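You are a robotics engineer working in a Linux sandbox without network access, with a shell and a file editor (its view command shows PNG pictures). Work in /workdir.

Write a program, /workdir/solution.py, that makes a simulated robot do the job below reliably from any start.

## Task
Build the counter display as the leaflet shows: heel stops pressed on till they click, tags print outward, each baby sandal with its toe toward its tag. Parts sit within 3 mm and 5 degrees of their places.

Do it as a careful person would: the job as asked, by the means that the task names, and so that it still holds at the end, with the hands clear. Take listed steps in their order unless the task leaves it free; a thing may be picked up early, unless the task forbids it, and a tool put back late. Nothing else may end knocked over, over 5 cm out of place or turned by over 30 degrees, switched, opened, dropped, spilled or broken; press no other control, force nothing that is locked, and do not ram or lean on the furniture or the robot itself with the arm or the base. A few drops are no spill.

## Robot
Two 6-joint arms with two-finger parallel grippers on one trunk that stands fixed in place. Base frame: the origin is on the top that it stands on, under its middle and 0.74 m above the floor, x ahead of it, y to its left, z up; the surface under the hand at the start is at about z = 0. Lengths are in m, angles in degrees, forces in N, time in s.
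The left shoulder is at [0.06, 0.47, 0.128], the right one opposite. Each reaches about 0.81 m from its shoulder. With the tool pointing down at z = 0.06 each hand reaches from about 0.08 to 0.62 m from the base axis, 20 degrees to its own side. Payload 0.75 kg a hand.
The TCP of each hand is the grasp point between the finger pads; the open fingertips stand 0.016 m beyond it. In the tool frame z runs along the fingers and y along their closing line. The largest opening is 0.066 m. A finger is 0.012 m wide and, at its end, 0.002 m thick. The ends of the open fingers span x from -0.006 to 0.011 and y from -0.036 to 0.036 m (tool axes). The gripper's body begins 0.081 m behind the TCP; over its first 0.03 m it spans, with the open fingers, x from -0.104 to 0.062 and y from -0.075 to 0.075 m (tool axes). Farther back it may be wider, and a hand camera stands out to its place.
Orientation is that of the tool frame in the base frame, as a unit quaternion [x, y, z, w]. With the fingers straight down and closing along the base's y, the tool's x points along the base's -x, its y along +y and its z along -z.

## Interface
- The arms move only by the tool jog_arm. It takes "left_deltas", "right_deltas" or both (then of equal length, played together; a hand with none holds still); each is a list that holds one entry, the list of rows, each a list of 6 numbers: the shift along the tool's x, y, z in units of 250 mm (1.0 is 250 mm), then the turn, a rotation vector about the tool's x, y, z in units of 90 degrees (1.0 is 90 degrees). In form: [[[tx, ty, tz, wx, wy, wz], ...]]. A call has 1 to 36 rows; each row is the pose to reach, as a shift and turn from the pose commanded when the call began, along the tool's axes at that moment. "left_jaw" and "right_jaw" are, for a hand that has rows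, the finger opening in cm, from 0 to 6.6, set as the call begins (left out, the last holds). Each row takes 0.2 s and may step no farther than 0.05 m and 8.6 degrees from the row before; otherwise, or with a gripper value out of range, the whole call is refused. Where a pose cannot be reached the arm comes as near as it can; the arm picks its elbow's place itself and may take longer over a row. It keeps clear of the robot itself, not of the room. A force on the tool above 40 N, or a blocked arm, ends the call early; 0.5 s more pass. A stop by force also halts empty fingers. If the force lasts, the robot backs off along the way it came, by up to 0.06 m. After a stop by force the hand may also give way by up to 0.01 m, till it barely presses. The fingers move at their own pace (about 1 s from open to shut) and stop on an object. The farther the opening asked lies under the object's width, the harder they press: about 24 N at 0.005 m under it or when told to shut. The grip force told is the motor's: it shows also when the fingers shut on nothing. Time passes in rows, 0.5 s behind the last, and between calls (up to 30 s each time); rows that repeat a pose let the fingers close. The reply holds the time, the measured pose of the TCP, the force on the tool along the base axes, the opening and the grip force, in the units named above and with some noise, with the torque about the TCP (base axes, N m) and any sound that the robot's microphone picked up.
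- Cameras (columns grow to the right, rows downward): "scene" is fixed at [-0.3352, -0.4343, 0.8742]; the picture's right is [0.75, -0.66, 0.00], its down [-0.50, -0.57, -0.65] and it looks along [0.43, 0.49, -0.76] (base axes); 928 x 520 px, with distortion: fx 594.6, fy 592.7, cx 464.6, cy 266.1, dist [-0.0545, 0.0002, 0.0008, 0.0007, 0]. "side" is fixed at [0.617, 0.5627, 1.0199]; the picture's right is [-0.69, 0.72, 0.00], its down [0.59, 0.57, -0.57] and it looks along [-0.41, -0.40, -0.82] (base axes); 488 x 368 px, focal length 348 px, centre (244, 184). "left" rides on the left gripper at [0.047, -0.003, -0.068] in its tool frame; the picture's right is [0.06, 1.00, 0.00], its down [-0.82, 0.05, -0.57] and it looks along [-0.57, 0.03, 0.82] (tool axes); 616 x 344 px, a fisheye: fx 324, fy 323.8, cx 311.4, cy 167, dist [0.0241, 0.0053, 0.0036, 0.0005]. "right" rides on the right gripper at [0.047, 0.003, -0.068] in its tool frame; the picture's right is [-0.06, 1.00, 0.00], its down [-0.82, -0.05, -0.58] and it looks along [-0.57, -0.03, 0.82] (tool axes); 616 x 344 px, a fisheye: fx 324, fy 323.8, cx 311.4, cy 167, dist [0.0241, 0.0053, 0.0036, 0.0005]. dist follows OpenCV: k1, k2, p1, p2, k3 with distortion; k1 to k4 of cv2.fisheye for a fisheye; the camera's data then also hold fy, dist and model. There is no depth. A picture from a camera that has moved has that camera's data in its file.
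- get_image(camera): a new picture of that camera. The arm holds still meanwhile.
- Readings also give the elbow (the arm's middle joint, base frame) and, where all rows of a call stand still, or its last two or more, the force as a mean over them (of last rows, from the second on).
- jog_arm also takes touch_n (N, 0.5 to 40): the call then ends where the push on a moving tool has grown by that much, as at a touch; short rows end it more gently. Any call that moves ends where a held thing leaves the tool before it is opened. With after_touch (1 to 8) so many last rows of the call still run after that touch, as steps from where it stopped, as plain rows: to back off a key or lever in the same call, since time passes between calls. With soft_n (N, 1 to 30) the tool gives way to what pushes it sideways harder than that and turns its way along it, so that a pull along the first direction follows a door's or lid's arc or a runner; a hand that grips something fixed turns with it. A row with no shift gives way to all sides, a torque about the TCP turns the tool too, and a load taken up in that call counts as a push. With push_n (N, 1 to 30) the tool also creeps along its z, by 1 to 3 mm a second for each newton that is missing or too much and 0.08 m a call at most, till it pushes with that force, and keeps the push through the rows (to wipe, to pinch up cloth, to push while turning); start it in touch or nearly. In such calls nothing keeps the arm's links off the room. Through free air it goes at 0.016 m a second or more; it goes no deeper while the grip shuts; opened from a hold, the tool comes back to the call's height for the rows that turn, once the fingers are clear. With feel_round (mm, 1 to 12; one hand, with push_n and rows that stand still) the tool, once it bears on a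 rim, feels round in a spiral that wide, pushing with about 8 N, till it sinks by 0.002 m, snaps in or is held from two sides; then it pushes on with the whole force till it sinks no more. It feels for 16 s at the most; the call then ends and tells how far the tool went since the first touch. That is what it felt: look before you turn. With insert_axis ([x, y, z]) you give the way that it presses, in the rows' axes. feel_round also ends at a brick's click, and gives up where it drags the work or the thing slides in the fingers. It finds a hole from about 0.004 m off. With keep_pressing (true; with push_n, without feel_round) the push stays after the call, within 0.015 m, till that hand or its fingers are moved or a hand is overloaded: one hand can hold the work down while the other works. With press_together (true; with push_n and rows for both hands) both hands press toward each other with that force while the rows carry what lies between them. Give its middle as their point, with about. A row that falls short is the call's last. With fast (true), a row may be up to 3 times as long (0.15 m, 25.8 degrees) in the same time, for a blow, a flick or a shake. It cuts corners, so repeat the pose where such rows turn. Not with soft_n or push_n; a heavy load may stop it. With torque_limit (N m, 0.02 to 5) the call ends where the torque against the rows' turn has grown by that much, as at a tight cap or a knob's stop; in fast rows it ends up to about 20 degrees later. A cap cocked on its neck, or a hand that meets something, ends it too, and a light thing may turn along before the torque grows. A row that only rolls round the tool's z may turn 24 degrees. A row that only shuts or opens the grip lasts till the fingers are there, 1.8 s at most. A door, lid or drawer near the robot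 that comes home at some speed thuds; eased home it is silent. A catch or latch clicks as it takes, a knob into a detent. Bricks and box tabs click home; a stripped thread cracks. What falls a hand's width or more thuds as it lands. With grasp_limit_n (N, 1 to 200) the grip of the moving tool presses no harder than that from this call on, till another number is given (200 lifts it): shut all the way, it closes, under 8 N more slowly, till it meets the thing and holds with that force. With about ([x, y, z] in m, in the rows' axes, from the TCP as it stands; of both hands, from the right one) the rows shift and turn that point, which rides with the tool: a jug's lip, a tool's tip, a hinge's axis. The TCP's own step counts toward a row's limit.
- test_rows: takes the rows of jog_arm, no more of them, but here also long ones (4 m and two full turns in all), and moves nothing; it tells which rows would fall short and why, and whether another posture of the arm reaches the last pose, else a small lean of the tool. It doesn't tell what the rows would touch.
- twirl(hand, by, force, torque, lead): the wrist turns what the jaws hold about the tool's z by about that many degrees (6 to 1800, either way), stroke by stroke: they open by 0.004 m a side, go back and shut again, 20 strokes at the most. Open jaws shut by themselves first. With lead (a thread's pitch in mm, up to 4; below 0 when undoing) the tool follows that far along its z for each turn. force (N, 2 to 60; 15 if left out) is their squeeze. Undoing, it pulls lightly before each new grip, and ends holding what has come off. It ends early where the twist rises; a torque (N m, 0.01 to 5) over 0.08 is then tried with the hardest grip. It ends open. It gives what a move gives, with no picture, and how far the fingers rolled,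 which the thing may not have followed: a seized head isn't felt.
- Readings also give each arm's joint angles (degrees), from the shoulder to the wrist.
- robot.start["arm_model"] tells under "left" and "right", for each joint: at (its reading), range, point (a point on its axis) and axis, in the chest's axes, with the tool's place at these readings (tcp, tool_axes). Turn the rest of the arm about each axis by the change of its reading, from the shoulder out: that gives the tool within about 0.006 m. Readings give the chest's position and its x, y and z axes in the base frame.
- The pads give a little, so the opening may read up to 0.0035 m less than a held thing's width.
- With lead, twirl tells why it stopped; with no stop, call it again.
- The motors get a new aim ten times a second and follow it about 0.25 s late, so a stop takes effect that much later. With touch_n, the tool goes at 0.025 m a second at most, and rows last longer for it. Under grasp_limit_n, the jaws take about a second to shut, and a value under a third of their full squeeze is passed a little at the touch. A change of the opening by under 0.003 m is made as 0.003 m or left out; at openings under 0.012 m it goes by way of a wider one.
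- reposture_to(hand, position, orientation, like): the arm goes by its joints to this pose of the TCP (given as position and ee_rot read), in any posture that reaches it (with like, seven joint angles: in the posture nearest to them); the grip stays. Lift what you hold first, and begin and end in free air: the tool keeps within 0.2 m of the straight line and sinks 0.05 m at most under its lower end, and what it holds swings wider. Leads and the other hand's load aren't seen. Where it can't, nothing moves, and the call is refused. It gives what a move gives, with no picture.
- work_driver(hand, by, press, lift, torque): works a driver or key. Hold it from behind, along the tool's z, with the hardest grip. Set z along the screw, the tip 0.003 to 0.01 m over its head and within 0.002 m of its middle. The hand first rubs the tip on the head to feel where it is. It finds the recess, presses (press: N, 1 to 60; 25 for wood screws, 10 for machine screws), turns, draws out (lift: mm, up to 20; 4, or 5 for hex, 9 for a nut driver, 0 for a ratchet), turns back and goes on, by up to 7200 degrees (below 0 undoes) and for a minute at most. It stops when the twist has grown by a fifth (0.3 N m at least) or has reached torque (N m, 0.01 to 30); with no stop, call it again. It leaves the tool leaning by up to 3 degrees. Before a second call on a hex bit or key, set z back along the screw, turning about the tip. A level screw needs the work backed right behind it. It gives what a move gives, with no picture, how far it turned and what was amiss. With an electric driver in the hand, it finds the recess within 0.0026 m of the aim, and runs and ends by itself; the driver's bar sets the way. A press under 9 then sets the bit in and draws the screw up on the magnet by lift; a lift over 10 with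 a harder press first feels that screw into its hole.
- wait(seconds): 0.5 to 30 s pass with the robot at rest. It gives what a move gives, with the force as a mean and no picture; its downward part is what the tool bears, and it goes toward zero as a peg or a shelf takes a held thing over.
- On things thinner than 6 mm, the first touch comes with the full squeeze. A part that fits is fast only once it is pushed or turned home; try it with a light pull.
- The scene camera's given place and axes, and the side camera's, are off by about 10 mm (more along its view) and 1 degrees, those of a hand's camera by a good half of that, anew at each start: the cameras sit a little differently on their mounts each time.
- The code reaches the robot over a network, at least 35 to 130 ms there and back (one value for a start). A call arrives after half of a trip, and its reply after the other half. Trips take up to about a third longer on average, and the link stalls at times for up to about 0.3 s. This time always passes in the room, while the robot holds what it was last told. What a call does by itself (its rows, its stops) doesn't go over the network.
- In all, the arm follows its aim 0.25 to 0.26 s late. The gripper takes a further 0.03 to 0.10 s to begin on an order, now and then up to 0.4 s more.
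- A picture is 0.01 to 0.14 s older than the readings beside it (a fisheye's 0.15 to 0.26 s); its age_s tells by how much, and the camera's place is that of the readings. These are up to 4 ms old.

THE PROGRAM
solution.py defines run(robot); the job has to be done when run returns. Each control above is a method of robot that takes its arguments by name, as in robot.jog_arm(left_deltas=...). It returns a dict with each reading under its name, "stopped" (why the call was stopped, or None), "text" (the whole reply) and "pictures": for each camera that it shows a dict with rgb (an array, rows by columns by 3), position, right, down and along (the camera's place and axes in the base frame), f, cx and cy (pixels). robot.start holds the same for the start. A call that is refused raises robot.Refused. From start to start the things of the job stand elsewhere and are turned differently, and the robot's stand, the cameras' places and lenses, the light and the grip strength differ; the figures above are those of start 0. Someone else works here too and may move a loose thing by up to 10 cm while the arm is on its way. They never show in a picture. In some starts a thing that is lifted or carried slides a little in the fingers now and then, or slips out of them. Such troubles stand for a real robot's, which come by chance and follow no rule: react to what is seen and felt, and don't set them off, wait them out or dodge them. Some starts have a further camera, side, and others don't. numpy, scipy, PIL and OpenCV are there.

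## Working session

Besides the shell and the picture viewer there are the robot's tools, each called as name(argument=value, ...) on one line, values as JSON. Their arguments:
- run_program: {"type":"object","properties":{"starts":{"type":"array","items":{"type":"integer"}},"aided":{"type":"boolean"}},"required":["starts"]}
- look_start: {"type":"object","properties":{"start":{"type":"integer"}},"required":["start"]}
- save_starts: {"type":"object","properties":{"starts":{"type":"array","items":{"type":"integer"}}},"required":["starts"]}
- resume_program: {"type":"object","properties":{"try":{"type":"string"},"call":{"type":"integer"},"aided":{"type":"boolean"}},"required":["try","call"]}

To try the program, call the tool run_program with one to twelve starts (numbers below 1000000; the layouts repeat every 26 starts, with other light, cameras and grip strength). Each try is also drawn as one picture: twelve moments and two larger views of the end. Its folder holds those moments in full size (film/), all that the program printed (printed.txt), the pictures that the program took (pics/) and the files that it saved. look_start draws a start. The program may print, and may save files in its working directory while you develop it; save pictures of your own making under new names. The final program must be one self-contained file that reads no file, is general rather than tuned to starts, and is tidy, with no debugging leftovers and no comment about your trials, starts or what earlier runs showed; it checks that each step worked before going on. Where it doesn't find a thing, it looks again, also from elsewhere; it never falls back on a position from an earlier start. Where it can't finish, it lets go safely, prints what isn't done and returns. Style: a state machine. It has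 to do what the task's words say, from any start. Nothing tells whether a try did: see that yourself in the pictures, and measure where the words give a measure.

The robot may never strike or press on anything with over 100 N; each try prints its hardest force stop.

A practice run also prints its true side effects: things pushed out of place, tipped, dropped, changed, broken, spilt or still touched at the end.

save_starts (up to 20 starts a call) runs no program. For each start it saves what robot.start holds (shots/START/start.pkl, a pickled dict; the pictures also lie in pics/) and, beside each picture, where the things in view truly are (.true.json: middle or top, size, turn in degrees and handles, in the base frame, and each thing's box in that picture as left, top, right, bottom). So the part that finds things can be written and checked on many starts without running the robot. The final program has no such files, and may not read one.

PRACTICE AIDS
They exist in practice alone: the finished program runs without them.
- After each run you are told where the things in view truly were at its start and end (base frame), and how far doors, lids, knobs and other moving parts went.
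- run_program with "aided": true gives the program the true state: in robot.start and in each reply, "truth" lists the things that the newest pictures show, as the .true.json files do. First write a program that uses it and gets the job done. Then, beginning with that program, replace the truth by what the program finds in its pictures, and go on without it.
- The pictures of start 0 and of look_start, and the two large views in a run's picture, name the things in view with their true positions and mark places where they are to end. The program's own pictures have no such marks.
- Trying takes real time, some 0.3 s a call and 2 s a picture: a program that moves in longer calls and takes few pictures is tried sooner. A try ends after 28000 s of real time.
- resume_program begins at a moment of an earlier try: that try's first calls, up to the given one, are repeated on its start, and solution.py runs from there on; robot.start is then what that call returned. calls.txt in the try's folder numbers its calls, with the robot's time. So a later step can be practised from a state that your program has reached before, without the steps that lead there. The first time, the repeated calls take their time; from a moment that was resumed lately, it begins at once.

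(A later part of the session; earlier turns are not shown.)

```bash
cd /workdir && cat fits.py replay.py t18.py lib.py t6.py ed.py; ls runs | tail -20; grep -v "miss\|down\|sink" runs/019_start5/notes.txt | cut -c1-170 | sed -n 1,60p
```

```text
exec(open('lib.py').read())
np.set_printoptions(precision=1,suppress=True,linewidth=200,sign=' ',floatmode='fixed')
K={k.name:k for k in POSTS+[SHELF,STOP]+TAGS+SANDALS};U=np.repeat([MM,DEG],3)
def calls(*runs):
    out=[]
    for run in (os.path.basename(r) for p in runs for r in sorted(glob.glob('runs/'+p))):
        log,extra,path=load(run);arms={n:Arm(Fake(log[0][2]),n) for n in('left','right')}
        for n,a in arms.items(): a.calibrate(extra['faults'][n])
        views={}
        for c in extra.get('calls') or pickle.load(open(path+'/fits.pkl','rb')):
            if c['label']=='release': continue
            def get(c=c,log=log,extra=extra,path=path,arms=arms,views=views):
                if c['view'] not in views:
                    i,n,q,_=extra['views'][c['view']];arms[n].opening=c['opening'];views[c['view']]=View(picture(log,path,i,n),arms[n],q)
                return views[c['view']]
            c['v']=get;c['run']=run;c['k']=K[c['kind']];c['fit']=Fit(*c['fit']);c['space']=c['occ'] and Space([Solid(*s) for s in c['occ']]);out.append(c)
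    return out
def outline_of(c):
    if c['label']=='see_hold': return partial(in_frame,c['k'].outline,c['hold'])
    if c['label'] in('confirm','verify'): return c['k'].outline
    return plate_outline if c['outline']=='plate_outline' else getattr(SHELF,c['outline'])
def refit(c): return best_fit(c['v'](),outline_of(c),c['starts'],c['prior'],c['widest'],c['space'],c['k'].roughness if c['label'] in('see_hold','confirm','verify') else 0)
def dd(c,fit):
    T=c['starts'][0];d=difference(fit.T,T)
    return (np.r_[d[:3]@T[:3,:3],d[3:]@T[:3,:3]] if c['label']=='see_hold' else d)/U
def line_(c,fit): return '%s v%d %s %s %.0f/%.0f %s  was %.0f/%.0f %s'%(c['run'][-7:],c['view'],c['label'],c['kind'],fit.matched,fit.expected,dd(c,fit),c['fit'].matched,c['fit'].expected,dd(c,c['fit']))
"""replay.py run solution : reruns a recorded try offline and stores the best_fit calls"""
import sys,os,pickle,glob,numpy as np,inspect
from PIL import Image
run=os.path.abspath('runs/'+sys.argv[1]);src=open(sys.argv[2]).read()
log,extra=pickle.load(open(run+'/log.pkl','rb'))
fs=sorted((f for f in glob.glob(run+'/pics/*.png') if '/000_' not in f),key=lambda f:int(os.path.basename(f).split('_')[0]))
class R:
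    class Refused(Exception): pass
    def __init__(s):
        s.start=log[0][2];s.k=0;s.p=0
        for n in('left','right'): s.start['pictures'][n]['rgb']=np.array(Image.open(f'{run}/pics/000_{n}.png').convert('RGB'))
    def __getattr__(s,name):
        def call(**k):
            s.k+=1;n,_,r=log[s.k];assert n==name,(s.k,n,name)
            if name=='get_image': r['pictures'][k['camera']]['rgb']=np.array(Image.open(fs[s.p]).convert('RGB'));s.p+=1
            return r
        return call
os.makedirs('/tmp/rp'+sys.argv[1],exist_ok=True);os.chdir('/tmp/rp'+sys.argv[1])
exec(src.replace('def run(robot)','def run_(robot)').replace('_run=run','_run=run_'))
calls=[];_bf=best_fit;_lg=Job.let_go
def best_fit(view,outline,starts,prior,widest,occluders=None,roughness=0.0):
    fit=_bf(view,outline,starts,prior,widest,occluders,roughness);f=inspect.stack()[1];L=f.frame.f_locals;job=L['self']
    kind=(L.get('thing') or L.get('seat') or job.seat).kind.name
    calls.append(dict(label=f.function,kind=kind,view=view.index,tool=view.tool,T=view.T,opening=view.opening,starts=starts,prior=prior,widest=widest,occ=occluders and [tuple(s) for s in occluders.solids],fit=tuple(fit),hold=job.hold,grip=job.move and job.move.pick.grip.T,
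      outline=getattr(outline,'__name__',''),call=len(REC.log)-1));return fit
def let_go(self):
    r=_lg(self);a=self.arm;keep=a.reply;a.take(REC.log[-3][2]);calls.append(dict(label='release',tool=a.tool(),kind=self.move.thing.kind.name,grip=self.move.pick.grip.T,call=len(REC.log)-1));a.take(keep);return r
Job.let_go=let_go;Job.checkpoint=None;checkpoint=lambda job:0
run_(R());pickle.dump(calls,open(run+'/fits.pkl','wb'));print(len(calls))
exec(open('fits.py').read())
C=calls('019_*')
S=[c for c in C if c['kind']=='heel stop' and c['label'] in('confirm','verify') and not(c['view']==94 and '6' in c['run'])]
for p in [(9.85,.8,8.3),(9.6,.8,8.3),(9.6,.8,8.6),(9.6,1.5,8.6),(9.4,.8,8.6),(9.4,.8,8.3),(9.7,1.5,8.3),(9.6,0,8.5),(9.7,.8,8.8)]:
    SP[:]=np.array(p)*MM;F=[refit(c) for c in S];z=np.array([f.T[2,3]/MM if c['label']=='confirm' else dd(c,f)[2] for c,f in zip(S,F)]);m=np.array([c['label']=='confirm' for c in S])
    print(p,'support %.2f min %.2f'%(np.mean([support(f) for f in F]),min(support(f) for f in F)),'z confirm %.1f±%.1f verify %.1f±%.1f'%(z[m].mean(),z[m].std(),z[~m].mean(),z[~m].std()))
S=[c for c in C if 'tag' in c['kind'] and c['label'] in('confirm','verify') and (c['view']<135 or '5' in c['run'])]
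for p in [(0,0,0),(.1,.1,.1),(.2,.2,.2),(.3,.3,.3),(.1,.3,.1),(.2,.4,.2),(.4,.4,.4)]:
    TP=np.array(p)*MM;F=[refit(c) for c in S];z=np.array([f.T[2,3]/MM if c['label']=='confirm' else dd(c,f)[2] for c,f in zip(S,F)]);m=np.array([c['label']=='confirm' for c in S])
    print(p,'support %.2f min %.2f'%(np.mean([support(f) for f in F]),min(support(f) for f in F)),'z confirm %.1f±%.1f verify %.1f±%.1f'%(z[m].mean(),z[m].std(),z[~m].mean(),z[~m].std()))
for k in POSTS+[SHELF]+SANDALS:
    S=[c for c in C if c['k'] is k and c['label']=='confirm' and c['starts'][0][2,3]<.01];print(k.name,np.array([refit(c).T[2,3]/MM for c in S]))
import glob,pickle,json,sys,time
for _f in sorted(glob.glob('/workdir/src/[a-y]_*.py')): exec(compile(open(_f).read(),_f,'exec'))
from mont import mont
def note(*a): print(*a)
np.set_printoptions(precision=2,suppress=True,linewidth=200)
class Fake:
    def __init__(s,start): s.start=start
def start(s): return pickle.load(open(f'/workdir/shots/{s}/start.pkl','rb'))
def draw(view,outline,T,img=None,col=(255,0,0),scale=2):
    if img is None: img=cv2.resize(view.rgb.astype(np.uint8),None,fx=scale,fy=scale,interpolation=cv2.INTER_CUBIC)
    for e in outline(apply(inverse(T),view.eye)):
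        for u in (view.project(apply(T,e.points))+.5)*scale-.5: cv2.circle(img,tuple(int(round(x*16)) for x in u),16,col,-1,cv2.LINE_AA,4)
    return img
def sheet(imgs,out,cols):
    from PIL import Image
    h=max(i.shape[0] for i in imgs);w=max(i.shape[1] for i in imgs);rows=-(-len(imgs)//cols)
    S=np.zeros((rows*h,cols*w,3),np.uint8)
    for k,i in enumerate(imgs):
        if i.ndim==2: i=np.dstack([i]*3)
        S[k//cols*h:k//cols*h+i.shape[0],k%cols*w:k%cols*w+i.shape[1]]=np.clip(i,0,255)
    Image.fromarray(S).save(out)
def view_of(arm,picture):
    U,_,V=np.linalg.svd(np.c_[picture["right"],picture["down"],picture["along"]])
    return View(picture,arm,arm.chain.solve(pose(picture["position"],U@V)@inverse(arm.nominal_mount)))
def show(T): return '(%.1f %.1f %.1f | %s)'%(*(T[:3,3]*1e3),' '.join('%.2f'%a for a in Rotation.from_matrix(T[:3,:3]).as_euler('xyz',True)))
def truth(s): return json.load(open(f'/workdir/shots/{s%26}/pics/000_scene.true.json'))['things']
from PIL import Image
import os
def load(run):
    run=run if run.startswith('runs') else 'runs/'+run
    log,extra=pickle.load(open(run+'/log.pkl','rb'))
    for n in('left','right'):
        if n in log[0][2]['pictures'] and os.path.exists(f'{run}/pics/000_{n}.png'): log[0][2]['pictures'][n]['rgb']=np.array(Image.open(f'{run}/pics/000_{n}.png').convert('RGB'))
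    return log,extra,run
def picture(log,run,i,name):
    p=dict(log[i][2]['pictures'][name]);fs=sorted((f for f in glob.glob(run+'/pics/*.png') if '/000_' not in f),key=lambda f:int(os.path.basename(f).split('_')[0]));k=sum(l[0]=='get_image' for l in log[:i]);k+=len(fs)-sum(l[0]=='get_image' for l in log);assert name in fs[k];p['rgb']=np.array(Image.open(fs[k]).convert('RGB'));return p
def survey(run):
    log,extra,run=load(run);arms={n:Arm(Fake(log[0][2]),n) for n in('left','right')}
    for n,a in arms.items(): a.calibrate(extra['faults'][n] if len(extra['faults'][n])==len(FAULT_SIZE) else a.fault)
    views=[]
    for i,n,q,tag in extra['views']:
        j=max(j for j in range(i) if log[j][0]!='get_image');arms[n].take(log[j][2]);v=View(picture(log,run,i,n),arms[n],arms[n].q);v.tag=tag;v.index=i
        if 'shapes' in extra: v.robot_shape=[Solid(*x) for x in extra['shapes'][len(views)]]
        views.append(v)
    return views,arms,extra
def mosaic(views,z=0.0):
    S=[]
    for v in views:
        im,c=from_above(v,v.rgb,z);d=norm(GRID-v.eye);c=c&(v.eye[2]/d>.5)
        S.append(np.where(c[...,None],im,np.nan))
    import warnings;warnings.simplefilter('ignore')
    return np.nan_to_num(np.nanmedian(S,0))[::-1,::-1]
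for _f in glob.glob('/workdir/v/[abc].png'): os.remove(_f)
def fit_shape(views,make,T,p,free,pose_prior,reaches=(6,3,2,2),occluders=None,psig=None,verbose=True):
    """make(p)->outline(eye); p dict; per view small pose slack"""
    p=dict(p);p0=dict(p)
    for reach in reaches:
      for rep in range(2):
        n=6+len(free);H=np.zeros((n,n));g=np.zeros(n);res=[];exp=0
        for v in views:
            eye=apply(inverse(T),v.eye);E=make(p)(eye);P=np.vstack([e.points for e in E])
            occ=occluders(p,T) if callable(occluders) else occluders
            m=v.match(E,T,reach,occ);exp+=m.expected
            if not len(m.points): continue
            idx=np.argmin(norm(m.points[:,None]-P[None]),1)
            miss,J=m.misses(T);cols=[]
            for k in free:
                q=dict(p);q[k]+=1e-5;P2=np.vstack([e.points for e in make(q)(eye)])
                cols.append(((v.project(apply(T,P2[idx]))-v.project(apply(T,P[idx])))*m.normal).sum(1)/1e-5)
            Jv=J[:,:3];J=np.c_[J,np.array(cols).reshape(len(free),-1).T] if free else J
            s=np.zeros(3)
            for it in range(3):
                r=miss+Jv@s;w=m.weights/(1+(r/(.3*reach+.1))**2)/.36
                A=Jv.T@(Jv*w[:,None])+np.eye(3)/(.4*MM)**2;s=-np.linalg.solve(A,Jv.T@(w*miss))
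            C=J.T@(Jv*w[:,None]);H+=J.T@(J*w[:,None])-C@np.linalg.solve(A,C.T);g+=J.T@(w*(miss+Jv@s));res+=list(miss+Jv@s)
        H[:6,:6]+=pose_prior
        for i,k in enumerate(free): sg=(psig or {}).get(k,3*MM);H[6+i,6+i]+=sg**-2;g[6+i]+=(p[k]-p0[k])*sg**-2
        d=-np.linalg.solve(H,g);T=nudged(T,d[:6])
        for i,k in enumerate(free): p[k]+=d[6+i]
    sd=np.sqrt(np.diag(np.linalg.inv(H)))
    if verbose: print(show(T),'n',len(res),'of %.0f'%exp,'med %.2f'%np.median(np.abs(res)),' '.join('%s=%.2f±%.2f'%(k,p[k]*1e3,sd[6+i]*1e3) for i,k in enumerate(free)))
    return T,p
def crop(view,c,r,scale=4,outline=None,T=None,occ=None):
    u=view.project(np.array(c,float));big=cv2.resize(view.rgb,None,fx=scale,fy=scale,interpolation=cv2.INTER_CUBIC).clip(0,255)
    big=(255*(big/255)**.7).astype(np.uint8)
    if outline is not None:
        for e in outline(apply(inverse(T),view.eye)):
            W=apply(T,e.points)
            if occ is not None and len(W): W=W[~occ.hides(view.eye,W)]
            for w in (view.project(W)+.5)*scale-.5: cv2.circle(big,tuple(int(round(x*16)) for x in w),20,(0,255,255),-1,cv2.LINE_AA,4)
    big=cv2.copyMakeBorder(big,*[r*scale*2]*4,cv2.BORDER_CONSTANT);a=((u+r)*scale).astype(int).clip(0,None)
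    return big[a[1]:a[1]+2*r*scale,a[0]:a[0]+2*r*scale]
def true_things(s,things=None):
    """[(kind,T)] from truth; colours by listing order"""
    out=[];n={'article tag':0,'baby sandal':0}
    for t in things or truth(s):
        nm=t['name'];c=np.array(t['centre'])*[1,1,0];T=pose(c,rot_z((t['yaw']+90)*DEG))
        if nm.endswith('post'): k=[p for p in POSTS if p.name==nm][0]
        elif nm=='display shelf': k=SHELF
        elif nm=='heel stop': k=STOP
        elif nm in n: k=(TAGS if 'tag' in nm else SANDALS)[n[nm]];n[nm]+=1
        else: continue
        out.append((k,T))
    return out
SURVEYS=['009_start0','009_start1']+['010_start%d'%k for k in(2,4,9,12,14,21)]
"""t6.py run idx... [c=cols] [s=scale]"""
exec(open('lib.py').read())
opt=dict(a.split('=') for a in sys.argv[2:] if '=' in a);run=glob.glob('runs/'+sys.argv[1])[0]
log,extra,run=load(run)
def img(k,scale=float(opt.get('s',2))):
    i,n,q,_=extra['views'][k];rgb=picture(log,run,i,n)['rgb'];im=cv2.resize(rgb,None,fx=scale,fy=scale,interpolation=cv2.INTER_CUBIC)
    im=(255*(im/255)**.75).astype(np.uint8)
    for lab,i,uv in extra['fits']:
        if i==k and 'raw' not in opt:
            for u in (uv+.5)*scale-.5: cv2.circle(im,tuple(int(round(x*16)) for x in u),16,{'hold':(0,255,0),'seat':(255,0,0),'confirm':(0,255,255)}.get(lab,(255,255,0)),-1,cv2.LINE_AA,4)
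    cv2.putText(im,str(k),(5,20),0,.7,(255,255,255),2)
    if 'crop' in opt: a=[int(int(x)*scale) for x in opt['crop'].split(',')];im=im[a[1]:a[3],a[0]:a[2]]
    return im
sheet([img(int(k)) for k in sys.argv[2:] if '=' not in k],'v/a.png',int(opt.get('c',2)))
def edit(p,*pairs):
    s=open('/workdir/'+p).read()
    for a,b in pairs:
        assert s.count(a)==1,(p,s.count(a),a)
        s=s.replace(a,b)
    open('/workdir/'+p,'w').write(s)
009_start1
010_start12
010_start14
010_start2
010_start21
010_start4
010_start9
011_start30
011_start56
012_start12
012_start21
013_start21
014_start21
015_start21
016_start0
016_start21
017_start21
018_start21
019_start5
019_start6
71 t146 MOVE short post (456.6 77.1 0.3 | 0.0 -0.0 6.9) -> short post in the left column left tilt 0 0 open 40 cost 0.1 0.0
74 t166   confirm v34 41/41 [ 0.7 -0.6  0.1 -0.  -0.  -0. ]
79 t172   grip 0.0244 32.9 [-0.4  0.6 -2.2]
81 t174   hold v35 16/16 [ 0.4 -0.   0.3  0.1 -0.9  0. ]
83 t177   hold v36 15/16 [-0.1  0.   0.1 -0.  -0.1  0. ]
83 t177   seat v36 21/21 [ 0.6  0.1  0.1 -0.   0.   0. ]
90 t187   set [-0.4 -0.5  0.   0.1  0.2 -0.1] [-0.6, 0.4, 6.9] 32.5
94 t192   seat v37 46/46 [ 0.7  0.1 -0.  -0.1  0.   0.1]
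94 t192   verify short post v37 33/41 [-0.2  0.1 -0.4 -0.   0.2  0. ]
94 t192 MOVE short post (526.1 -257.0 -0.1 | -0.0 -0.1 -1.9) -> short post in the left column right tilt 30 30 open 40 cost 0.1 0.0
97 t199   confirm v38 16/16 [ 0.9  0.6  0.3 -0.  -0.  -0. ]
102 t206   grip 0.0244 32.9 [-0.   0.1 -0.6]
104 t208   hold v39 27/31 [ 0.   0.   0.1  0.1 -0.5 -0. ]
106 t214   hold v40 25/31 [ 0.   0.  -0.3  0.   0.3 -0. ]
106 t214   seat v40 36/38 [ 0.4  0.2 -0.1  0.  -0.   0.1]
118 t229   set [-0.3  0.5  0.2 -0.1  0.1  0.2] [-0.6, 0.2, 4.9] 33.2
122 t234   seat v41 30/30 [ 0.2  0.1  0.   0.  -0.  -0. ]
122 t234   verify short post v41 19/20 [-0.   0.6 -0.5 -0.1  0.   0. ]
122 t234 MOVE medium post (415.3 503.3 -0.8 | 0.0 0.0 0.0) -> medium post in the middle column left tilt 0 0 open 40 cost 0.0 0.0
125 t243   confirm v42 54/55 [ 0.4 -0.3  0.9 -0.   0.   0. ]
130 t250   grip 0.0244 32.9 [ 0.1 -1.4 -1.5]
132 t252   hold v43 27/27 [ 0.4 -0.  -0.3 -0.2 -0.6 -0. ]
135 t260   hold v44 22/27 [-0.5  0.   0.6  0.1  0.6  0. ]
135 t260   seat v44 58/58 [ 0.7 -0.1 -0.3 -0.  -0.   0. ]
143 t270   set [ 0.2 -0.7 -0.   0.   0.1 -0. ] [3.8, -5.8, 2.6] 33.0
147 t275   seat v45 78/78 [ 0.6 -0.2 -0.4 -0.  -0.  -0.1]
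147 t275   verify medium post v45 43/55 [ 0.8 -0.1 -0.8  0.5 -0.2  0. ]
147 t275 MOVE medium post (591.2 358.8 -0.5 | -0.0 -0.0 -3.6) -> medium post in the middle column left tilt 0 0 open 40 cost 0.2 0.0
149 t281   confirm v46 55/55 [-0.1  0.   0.6 -0.1 -0.1 -0. ]
154 t288   grip 0.0244 32.6 [ 0.   0.4 -0.4]
156 t290   hold v47 26/26 [ 0.8 -0.  -0.8 -0.3 -1.  -0. ]
159 t298   hold v48 20/26 [-1.  -0.   0.9  0.2  0.7 -0. ]
159 t298   seat v48 69/69 [ 0.3  0.  -0.1 -0.   0.   0. ]
166 t308   set [ 0.7 -1.3  0.  -0.1 -0.2 -0.3] [2.7, -6.6, 4.0] 33.3
170 t313   seat v49 86/86 [ 0.6 -0.1  0.2 -0.  -0.  -0. ]
170 t313   verify medium post v49 40/55 [-0.1 -0.3  0.4 -0.2 -0.1 -0. ]
170 t313 MOVE tall post (497.5 349.3 -0.2 | 0.2 0.1 -14.8) -> tall post in the right column left tilt 15 15 open 40 cost 0.0 0.1
172 t318   confirm v50 50/50 [ 0.1 -0.3  1.1 -0.1  0.1  0.1]
177 t325   grip 0.0244 34.0 [-0.6 -0.4 -0.1]
179 t327   hold v51 47/51 [-0.3 -0.   0.6 -0.4 -0.1  0.1]
181 t332   hold v52 45/51 [ 0.2  0.  -0.2  0.1 -0.1 -0. ]
181 t332   seat v52 20/20 [ 0.3 -0.3  0.2 -0.   0.   0. ]
187 t340   set [ 0.5 -0.9 -0.1 -0.2 -0.   0.3] [6.6, -10.9, 4.0] 33.0
191 t345   seat v53 12/12 [ 0.5 -0.4  0.2 -0.  -0.  -0.1]
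191 t345   verify tall post v53 43/45 [ 0.  -0.9  0.5 -0.5 -0.2 -0. ]
191 t345 MOVE tall post (434.4 322.3 -0.9 | -0.0 0.0 -0.0) -> tall post in the right column left tilt 15 15 open 40 cost 0.0 0.0
193 t349   confirm v54 49/49 [-0.3 -0.3  1.3  0.   0.1 -0. ]
198 t356   grip 0.0244 32.9 [-0.4  0.  -0.4]
200 t358   hold v55 47/51 [ 0.3  0.  -0.3 -0.1 -0.4  0. ]
202 t364   hold v56 46/51 [-0.4  0.   0.3  0.1  0.2 -0. ]
202 t364   seat v56 33/33 [ 0.1 -0.2  0.3 -0.  -0.  -0. ]
213 t378   set [ 0.8 -1.6  0.  -0.2 -0.   0.2] [3.4, -10.2, 0.5] 33.0
217 t383   seat v57 26/26 [ 0.3 -0.2  0.2  0.  -0.  -0. ]
217 t383   verify tall post v57 33/41 [-0.  -0.5 -0.5  0.  -0.1 -0. ]
217 t383 MOVE shelf (275.4 335.3 -0.1 | 0.1 0.0 8.7) -> shelf in the left column left tilt 0 0 open 66 cost 0.0 0.1
219 t388   confirm v58 54/56 [0.5 0.3 0.8 0.  0.  0.1]
224 t394   grip 0.057 33.2 [-2.1 -0.1 -1.8]
226 t396   hold v59 49/54 [-0.2 -0.   0.1 -0.  -0.   0.4]
228 t399   hold v60 50/54 [ 0.8  0.1  3.7  0.1  0.6 -0.5]
228 t399   seat v60 10/10 [ 0.1  0.1 -0.1  0.  -0.  -0. ]
```

```bash
cd /workdir && grep -v "miss\|down\|sink" runs/019_start5/notes.txt | cut -c1-150 | sed -n 61,260p
```

```text
237 t411   set [ 0.7 -0.7  0.8 -0.1 -0.2 -0.1] [3.3, -3.9, 5.3] 32.8
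241 t415   seat v61 32/32 [ 0.2  0.7 -0.   0.  -0.  -0.1]
241 t415   verify shelf v61 52/56 [ 1.1 -1.2  0.6 -0.1  0.2 -0.1]
241 t415 MOVE shelf (258.5 474.1 0.1 | 0.0 0.0 29.3) -> shelf in the middle column left tilt 10 10 open 66 cost 0.0 0.1
243 t420   confirm v62 56/60 [ 0.5  0.4  0.5 -0.1  0.1 -0.1]
248 t426   grip 0.057 33.1 [ 0.1 -0.1 -0.5]
250 t428   hold v63 44/50 [ 0.   0.   0.1  0.1 -0.2 -0.1]
252 t433   hold v64 38/48 [ 0.4 -0.   0.2  0.2 -0.4 -0. ]
252 t433   seat v64 11/11 [ 0. -0.  0. -0.  0.  0.]
264 t448   set [ 1.3  0.3  0.4 -0.3  0.2 -0.1] [6.7, -7.4, 6.3] 33.2
268 t452   seat v65 17/17 [ 0.2  0.2  0.  -0.  -0.   0. ]
268 t452   verify shelf v65 52/57 [ 1.6  0.1  0.6  0.1  0.3 -0.2]
268 t452 MOVE shelf (58.5 139.5 -0.4 | 0.1 -0.1 -14.8) -> shelf in the right column left tilt 20 20 open 66 cost 0.4 1.1
271 t462   confirm v66 54/68 [-0.1  0.2  0.8 -0.  -0.   0.1]
276 t469   grip 0.057 33.1 [ 0.5  1.8 -2.6]
278 t471   hold v67 38/40 [-0.5  0.  -0.  -0.2  0.1 -0.1]
280 t476   hold v68 31/40 [ 0.1 -0.1 -0.2 -0.1  0.1 -0.1]
280 t476   seat v68 0/0 [0. 0. 0. 0. 0. 0.]
284 t482   set [ 0.4  0.2  0.8 -0.3 -0.3 -0.1] [4.8, -12.6, 5.3] 33.0
288 t486   seat v69 9/9 [-0.3 -0.   0.1  0.   0.   0. ]
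288 t486   verify shelf v69 56/66 [-0.2 -0.2  1.   0.1 -0.7 -0.2]
288 t486 MOVE heel stop (451.6 -392.0 -0.3 | 0.0 -0.0 -14.4) -> relay (124.0 100.0 0.0 | 0.0 0.0 75.0) right tilt 10 10 open 34 cost 0.0 0.0
291 t500   confirm v70 28/32 [ 1.6  1.  -1.5  0.  -0.   0. ]
296 t506   grip 0.0186 32.9 [ 1.3 -5.2 -0.4]
298 t508   hold v71 16/16 [ 0.   0.1 -0.6  0.  -0.5 -0. ]
301 t517   hold v72 15/16 [ 0.2  0.   1.  -0.1 -1.4  0. ]
304 t522   set [ 2.4  1.3 -1.6  0.2 -0.2 -0.4] [-1.1, -10.7, 3.6] 33.4
308 t526   confirm v73 18/32 [ 0.7  0.8  1.9 -0.   0.1 -0. ]
308 t526 TROUBLE the heel stop did not stay where it was put
316 t543    still shelf 64/78 paint 1.00 view 1.0 [ 0.3 -0.3  0.3 -0.   0.  -0.2]
316 t543    still green sandal 109/129 paint 0.81 view 1.0 [ 0.2 -0.2 -0.1 -0.  -0.   0.2]
316 t543    still heel stop 63/63 paint 0.75 view 2.0 [ 2.2  1.8 -0.  -0.  -0.  -6.9]
316 t543 MOVE heel stop (124.0 100.0 0.0 | 0.0 0.0 75.0) -> heel stop in the left column left tilt 0 0 open 34 cost 0.0 0.0
318 t547   confirm v76 23/32 [ 2.6  0.9 -2.3 -0.1 -0.  -0. ]
323 t554   grip 0.0186 32.7 [ 5.5  1.6 -0.7]
325 t556   hold v77 12/14 [-0.8 -0.   0.3  0.1 -1.2  0. ]
328 t562   hold v78 14/14 [ 0.3  0.  -0.3 -0.   0.4  0. ]
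328 t562   seat v78 24/28 [ 1.3 -1.3  0.4 -0.   0.  -0.1]
335 t570   hold v79 12/14 [ 0.2  0.  -0.2 -0.1  0.3  0. ]
335 t570   set [ 0.1 -0.3  1.5  0.6  0.5 -0.3] [-4.6, 4.5, 0.0] 3.4
339 t575   seat v80 25/30 [ 1.2 -1.1  0.4  0.   0.  -0.1]
339 t575   verify heel stop v80 27/32 [ 0.8 -0.9 -3.8 -0.   0.3  0. ]
339 t575 PRESS left (38.6 -3.0 34.5 | 161.1 0.0 90.0) 0.13874497725031934
341 t578   seat v81 46/56 [ 0.5 -1.3  0.9  0.   0.  -0.4]
346 t586   press [ 0.1 -0.7  0.8 -0.2 -0.3 -0.4] [-1.4, 2.4, 13.5] [-0.05, -0.29, 0.0] 0.066
347 t587   press [ 0.1 -0.4  0.7 -0.2 -0.1 -0.4] [-1.4, 3.4, 17.3] [-0.1, -0.43, -0.05] 0.066
348 t588   ! jog_arm None heard: snap
348 t588   press [-0.6  0.2  0.3 -0.   0.5 -0.5] [-1.0, 1.6, 20.1] [-0.07, -0.56, -0.13] 0.066
351 t591   seat v82 49/62 [ 0.6 -0.8  0.7  0.  -0.  -0.2]
351 t591   verify heel stop v82 30/30 [ 0.9 -1.  -2.  -0.3  0.3  0. ]
351 t591   seat v82 19/19 [ 0.6 -0.3  0.1  0.  -0.  -0. ]
351 t591   verify shelf v82 49/62 [-0.  -0.4  0.7  0.2 -0.1 -0.2]
351 t591 MOVE heel stop (389.2 -285.8 -0.6 | 0.0 -0.0 -9.1) -> heel stop in the middle column right tilt 20 20 open 34 cost 0.0 1.8
354 t599   confirm v83 25/32 [ 0.5  0.3 -1.6  0.  -0.   0. ]
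359 t606   grip 0.0188 32.7 [-0.5 -2.3 -1.4]
361 t608   hold v84 18/18 [-0.7 -0.4  1.1  0.1 -3.2 -0. ]
365 t622   hold v85 17/18 [ 0.3  0.1 -0.3 -0.1 -0.8 -0. ]
365 t622   seat v85 19/19 [ 0.8 -0.1  0.   0.  -0.  -0.1]
372 t630   hold v86 16/23 [ 0.8 -0.8 -0.2  0.3 -0.5  0.1]
372 t630   set [ 0.1  2.1  4.4 -0.5  0.8  0.1] [-2.1, -3.0, 2.7] 2.9
376 t634   seat v87 26/34 [ 0.6 -0.1  0.5  0.  -0.  -0.2]
376 t634   verify heel stop v87 30/32 [-0.1 -0.2 -1.9 -0.1  1.3  0. ]
376 t634 PRESS right (38.0 2.0 36.1 | -160.0 18.9 -83.3) 0.35232426110142023
378 t640   seat v88 22/46 [ 0.7  1.1  0.1 -0.1  0.  -0.1]
385 t650   press [ 1.   1.9  1.6 -0.  -0.3  0.4] [-1.7, -3.2, 11.8] [0.0, -0.38, 0.0] 0.0656
386 t652   press [ 1.2  1.8  1.5 -0.  -0.3  0.5] [-1.8, -1.7, 17.7] [-0.02, -0.45, 0.0] 0.0656
387 t653   press [ 1.1  0.7  1.4 -0.4 -0.1  0.5] [-2.4, -2.7, 20.9] [0.04, -0.6, 0.04] 0.0658
388 t654   ! jog_arm None heard: snap
388 t654   press [ 0.1 -0.6  1.  -0.6  0.6  0.8] [-4.2, -7.7, 23.4] [0.05, -0.75, 0.04] 0.0656
391 t657   seat v89 20/46 [ 0.5  0.2  0.  -0.1 -0.1  0.3]
391 t657   verify heel stop v89 28/30 [ 1.7  1.4 -1.2  0.1 -0.9  0. ]
391 t657   seat v89 2/2 [ 0.1  0.  -0.  -0.  -0.  -0. ]
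391 t657   verify shelf v89 24/47 [ 0.3  0.1  0.2 -1.1 -0.1  0.6]
391 t657 MOVE heel stop (307.3 -339.3 -0.6 | 0.0 -0.1 -4.1) -> heel stop in the right column right tilt 10 10 open 34 cost 0.0 0.2
393 t662   confirm v90 28/32 [ 0.8  0.9 -1.4  0.  -0.   0. ]
398 t668   grip 0.0188 32.5 [ 2.3 -3.2 -0.5]
400 t670   hold v91 16/16 [-0.5  0.  -0.3  0.1  0.1 -0. ]
403 t677   hold v92 15/16 [ 0.3  0.1 -0.2 -0.1 -1.   0. ]
403 t677   seat v92 13/28 [ 0.6  0.4  0.7  0.   0.  -0.2]
408 t682   hold v93 15/16 [ 0.  -0.   0.1 -0.1 -1.3  0. ]
408 t682   set [ 0.6  1.4  1.9  0.5 -0.2  0.1] [-6.0, -7.3, -2.6] 3.7
412 t686   seat v94 20/26 [ 0.8  0.5 -0.2 -0.   0.  -0.2]
412 t686   verify heel stop v94 26/32 [ 0.4  1.2 -1.7  0.5  1.  -0.1]
412 t686 PRESS right (38.6 3.0 34.5 | -161.1 0.0 -90.0) 0.1030625418387055
414 t689   seat v95 33/54 [ 0.5  0.1  0.7  0.   0.  -0.1]
419 t697   press [ 0.1  0.5  0.9  0.  -0.6  0.3] [0.4, 1.0, 14.9] [-0.18, -0.24, -0.02] 0.066
420 t698   press [ 0.4  0.2  0.7 -0.1 -0.3  0.1] [0.9, 0.5, 20.3] [-0.22, -0.43, -0.05] 0.066
421 t700   press [ 0.4 -0.1  0.9 -0.2 -0.3  0.1] [-0.7, -2.1, 21.9] [-0.03, -0.61, 0.02] 0.066
422 t701   ! jog_arm None heard: snap
422 t701   press [-0.2 -0.3  0.4 -0.1  0.1  0.1] [-0.9, 0.2, 27.7] [-0.19, -0.57, -0.04] 0.0656
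425 t704   seat v96 34/56 [ 0.4 -1.2  1.3  0.  -0.   0.6]
425 t704   verify heel stop v96 28/30 [ 1.5  1.5 -2.3  0.1 -0.4  0. ]
425 t704   seat v96 4/4 [ 0.2  0.1 -0.1  0.  -0.   0. ]
425 t704   verify shelf v96 34/56 [ 0.9 -1.1  1.7  0.5  0.8  0.8]
425 t704 MOVE red tag (356.2 -381.0 0.9 | -0.0 -0.1 33.7) -> relay (124.0 -20.0 0.0 | 0.0 0.0 90.0) right tilt 0 0 open 58 cost 0.0 0.0
427 t708   confirm v97 40/44 [ 1.3  0.7 -2.3  0.  -0.1  0.2]
432 t715   grip 0.0428 33.0 [-0.9 -0.8 -1.3]
434 t716   hold v98 25/25 [-0.1  0.  -0.2  0.1 -0.7 -0.2]
436 t723   hold v99 25/25 [ 0.   0.   0.  -0.  -0.2  0.1]
439 t727   set [ 1.7 -0.4 -1.6  0.1 -0.1  0.1] [0.5, -2.1, 5.2] 32.7
443 t731   confirm v100 40/44 [ 1.7 -1.5 -2.5  0.1  0.   0.3]
443 t731 MOVE red tag (125.7 -21.5 -2.5 | 0.0 -0.1 90.3) -> red tag in the left column left tilt 10 10 open 58 cost 0.1 0.3
446 t742   confirm v101 44/44 [ 0.1 -2.5 -0.2 -0.  -0.  -0.2]
451 t749   grip 0.0428 32.9 [-1.3 -0.4 -1.8]
453 t751   hold v102 21/21 [-0.3 -0.  -0.1  0.1 -0.2 -0.1]
455 t757   hold v103 11/21 [ 0. -0.  0.  0. -0. -0.]
455 t757   seat v103 75/76 [-0.4  0.1  0.  -0.1  0.  -0. ]
463 t768   set [ 1.8 -2.4  5.  -0.4 -0.5 -0.3] [-1.0, 2.2, 17.7] 33.4
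465 t769   hold v104 13/23 [-0.3 -0.3  0.4  0.3  2.1 -0. ]
465 t769   seat v104 69/69 [-0.1  0.   0.  -0.   0.  -0. ]
469 t775   set [-0.5 -0.5 -1.3 -0.2  0.3 -0.1] [0.1, 0.7, 2.6] 33.0
473 t779   seat v105 74/83 [-0.2  0.3  0.  -0.   0.   0. ]
473 t779   verify red tag v105 17/31 [-0.1 -0.8 -1.3 -0.1  0.3 -0.3]
473 t779 MOVE blue tag (468.9 -211.8 -0.3 | -0.0 -0.0 82.3) -> blue tag in the middle column right tilt 20 20 open 58 cost 0.3 0.6
477 t791   confirm v106 42/44 [ 0.4  1.6 -1.1  0.2 -0.1 -0.4]
482 t798   grip 0.0428 32.7 [-0.4 -1.  -1.6]
484 t799   hold v107 28/28 [ 0.4  0.1 -0.8  0.2 -1.7 -0.3]
487 t810   hold v108 28/28 [ 0.   0.   0.   0.  -0.2  0. ]
487 t810   seat v108 100/103 [ 0.1  0.5 -0.  -0.1 -0.1  0. ]
492 t817   set [ 1.2  0.  -0.8 -0.1 -0.3  0.3] [0.9, 5.8, 8.9] 33.0
496 t821   seat v109 86/90 [-0.   0.3 -0.1 -0.1 -0.1  0.1]
496 t821   verify blue tag v109 30/31 [ 0.6  0.3 -1.7  0.6  0.4  0.9]
496 t821 MOVE green tag (465.5 -320.9 -0.1 | 0.0 0.1 -177.2) -> green tag in the right column right tilt 30 30 open 58 cost 0.8 1.4
499 t831   confirm v110 27/27 [-1.2  0.3 -0.8 -0.   0.  -0. ]
504 t838   grip 0.0428 33.1 [ 0.1 -1.3 -0.3]
506 t840   hold v111 29/30 [ 0.1  0.1 -0.8  0.3 -2.1 -0.1]
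509 t853   hold v112 30/30 [ 0.1 -0.   0.1  0.  -0.4  0.1]
509 t853   seat v112 67/68 [ 0.   0.8  0.2 -0.1 -0.1  0.1]
516 t863   set [ 1.4  0.6 -0.7 -0.1 -0.1  0.3] [-0.3, -0.2, 5.0] 33.1
520 t867   seat v113 59/61 [ 0.2  0.6  0.2  0.  -0.1  0. ]
520 t867   verify green tag v113 26/31 [ 0.7  0.9 -1.7 -0.3  0.3  0. ]
520 t867 MOVE red sandal (252.3 -251.3 -1.0 | 0.0 -0.1 0.9) -> relay (124.0 88.0 0.0 | 0.0 0.0 -90.0) right tilt 0 0 open 49 cost 0.4 0.5
523 t877   confirm v114 51/73 [-0.1  0.7  0.2  0.   0.1 -0.3]
528 t884   grip 0.033 33.1 [-0.8  0.2 -1.2]
530 t886   hold v115 35/62 [-2.5 -2.9  2.1  0.7 -0.4  1.3]
533 t894   hold v116 37/56 [-1.   0.5  1.  -2.6 -0.   1.3]
533 t894 MOVE red sandal (121.8 83.9 15.1 | -2.8 -1.4 -91.1) -> relay (100.0 112.0 0.0 | 0.0 0.0 -60.0) right tilt 2 2 open 49 cost 0.4 0.4
535 t900   hold v117 37/56 [-0.2  0.   0.1 -0.4 -0.1  0.2]
538 t904   set [-1.9  0.1 -3.   0.2  0.2  0.2] [0.1, 2.4, 1.3] 33.0
542 t909   confirm v118 52/75 [-0.2 -4.3 -0.4 -0.  -0.   3.4]
542 t909 MOVE red sandal (99.8 107.7 -0.4 | 0.0 -0.0 -56.6) -> red sandal in the left column left tilt 0 0 open 49 cost 0.1 0.1
545 t919   confirm v119 50/61 [ 0.1 -0.2  0.   0.1 -0.1  0.3]
550 t927   grip 0.0328 31.7 [-0.3 -0.  -0.6]
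552 t929   hold v120 32/55 [ 0.6  2.  -0.2  0.4  1.1  0.2]
554 t935   hold v121 36/61 [-0.3  0.5  0.2 -0.7 -0.4 -1.5]
554 t935   seat v121 0/0 [0. 0. 0. 0. 0. 0.]
560 t943   set [ 1.  -2.1  0.7 -0.5 -0.1 -0.4] [-2.7, 2.4, 8.0] 32.3
564 t948   seat v122 37/37 [ 0.6 -0.4  0.4 -0.  -0.  -0.2]
564 t948   verify red sandal v122 47/70 [ 0.7 -2.4  0.1  0.1  0.3 -1.3]
564 t948 MOVE red sandal (317.1 134.3 72.5 | 0.1 0.3 -0.8) -> red sandal in the left column left tilt 0 0 open 49 cost 0.1 0.1
566 t950   confirm v123 54/78 [ 0.3  0.3 -0.4  0.  -0.5 -0.1]
571 t957   grip 0.033 31.8 [-0.7 -0.1 -1.3]
573 t960   hold v124 33/61 [-0.2  2.7  0.5 -2.5  0.  -0.8]
575 t962   hold v125 34/59 [ 0.4  1.2 -0.7 -1.2  0.7  0.5]
575 t962 MOVE red sandal (314.3 137.1 100.1 | 1.2 0.6 0.1) -> red sandal in the left column left tilt 4 4 open 49 cost 0.1 0.1
575 t962   seat v125 0/0 [0. 0. 0. 0. 0. 0.]
579 t968   set [ 0.5  0.5  1.  -0.5 -0.2  0.2] [-1.2, 2.3, 8.2] 31.4
583 t972   seat v126 35/35 [ 0.4  1.   0.4 -0.  -0.   0.1]
583 t972   verify red sandal v126 55/84 [-0.6 -3.8  0.6 -0.2  0.4 -0.4]
583 t972 MOVE red sandal (315.6 134.3 73.0 | -0.2 0.4 0.3) -> red sandal in the left column left tilt 0 0 open 49 cost 0.1 0.1
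585 t974   confirm v127 57/82 [ 0.4  0.1 -0.8  0.  -0.4  0.3]
590 t982   grip 0.0328 32.6 [-0.5 -0.5 -1.6]
592 t984   hold v128 33/54 [ 0.  -0.7  0.4  2.3 -0.1  0.4]
594 t986   hold v129 31/54 [-0.1  0.3  0.   0.6 -0.3  0.5]
594 t986   seat v129 0/0 [0. 0. 0. 0. 0. 0.]
601 t996   set [ 1.2 -2.5  0.1 -0.3 -0.2  0.1] [-4.2, 3.5, 9.7] 33.3
605 t1002   seat v130 38/38 [ 0.8  1.5  0.5 -0.  -0.  -0.2]
605 t1002   verify red sandal v130 53/75 [ 0.1 -0.1 -0.1  0.3 -0.1  0.8]
605 t1002 MOVE blue sandal (200.0 -369.0 -1.1 | -0.0 0.1 89.5) -> relay (88.0 124.0 0.0 | 0.0 0.0 -45.0) right tilt 10 10 open 49 cost 0.2 0.5
608 t1010   confirm v131 45/84 [-0.3  0.9  0.6 -0.  -0.  -1. ]
613 t1017   grip 0.0332 32.3 [-0.2 -0.4 -0. ]
615 t1019   hold v132 38/78 [ 0.4  2.3  1.2  1.4  1.4 -0.8]
618 t1030   hold v133 41/83 [-0.5 -0.5  1.8  0.6 -1.8 -0.2]
621 t1035   set [-0.8  0.1 -1.2  0.3  0.3 -0.3] [0.5, 1.3, 2.7] 31.1
625 t1039   confirm v134 53/80 [-0.  -0.2 -0.3 -0.   0.1 -1. ]
625 t1039 MOVE blue sandal (88.0 123.8 -0.3 | -0.1 0.0 -46.0) -> blue sandal in the middle column left tilt 0 0 open 49 cost 0.0 0.1
628 t1050   confirm v135 50/76 [ 0.  -0.  -0.  -0.1  0.  -0.1]
633 t1057   grip 0.0332 31.7 [ 0.1  0.7 -1. ]
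635 t1059   hold v136 44/79 [ 1.1  0.6  1.2  4.9 -0.6  2.2]
635 t1059 MOVE blue sandal (86.9 126.8 65.9 | -4.3 -0.1 -48.3) -> blue sandal in the middle column left tilt 5 5 open 49 cost 0.0 0.1
637 t1066   hold v137 35/80 [-0.1 -0.8  0.1  1.5 -0.   0.4]
637 t1066   seat v137 1/1 [ 0.  -0.2  0.   0.  -0.  -0. ]
645 t1077   set [ 1.  -1.1  0.5 -0.1  0.1 -0.2] [-0.9, -0.7, 7.1] 31.0
649 t1082   seat v138 21/21 [ 1.2  0.3  0.4 -0.  -0.   0.3]
649 t1082   verify blue sandal v138 44/85 [-1.6  3.1 -0.5  0.2  0.6 -0.1]
649 t1082 MOVE blue sandal (316.3 55.5 106.9 | 0.3 0.6 0.9) -> blue sandal in the middle column left tilt 1 0 open 49 cost 0.1 0.1
651 t1084   confirm v139 44/77 [ 0.2 -0.2  0.6 -0.3 -0.7 -0.5]
656 t1091   grip 0.0332 31.8 [-0.2  0.3  0.6]
658 t1093   hold v140 37/82 [ 0.3  2.2  0.7 -0.9  0.9 -0.6]
660 t1095   hold v141 38/82 [ 0.2  0.4 -0.4  1.2  0.1  0.1]
660 t1095   seat v141 0/0 [0. 0. 0. 0. 0. 0.]
669 t1108   set [-0.5  0.3  0.1  0.3  0.2 -0.3] [-2.5, 3.4, 11.3] 31.6
673 t1113   seat v142 38/38 [ 0.9 -0.1  0.3  0.  -0.   0.3]
673 t1113   verify blue sandal v142 45/78 [-0.4 -0.7 -0.2 -0.5 -0.6 -1.3]
673 t1113 MOVE green sandal (185.6 -161.8 -0.4 | -0.0 -0.0 -12.9) -> green sandal in the right column right tilt 0 0 open 49 cost 0.2 0.1
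676 t1120   confirm v143 68/80 [ 1.2  0.   0.1 -0.  -0.1  0.1]
681 t1127   grip 0.0328 31.3 [-0.6 -0.1 -0.3]
683 t1129   hold v144 36/62 [-1.   1.1  1.4 -0.8 -0.5  0.3]
685 t1134   hold v145 39/64 [ 0.1  1.5 -0.3 -2.8 -0.2 -1.6]
685 t1134   seat v145 0/0 [0. 0. 0. 0. 0. 0.]
```

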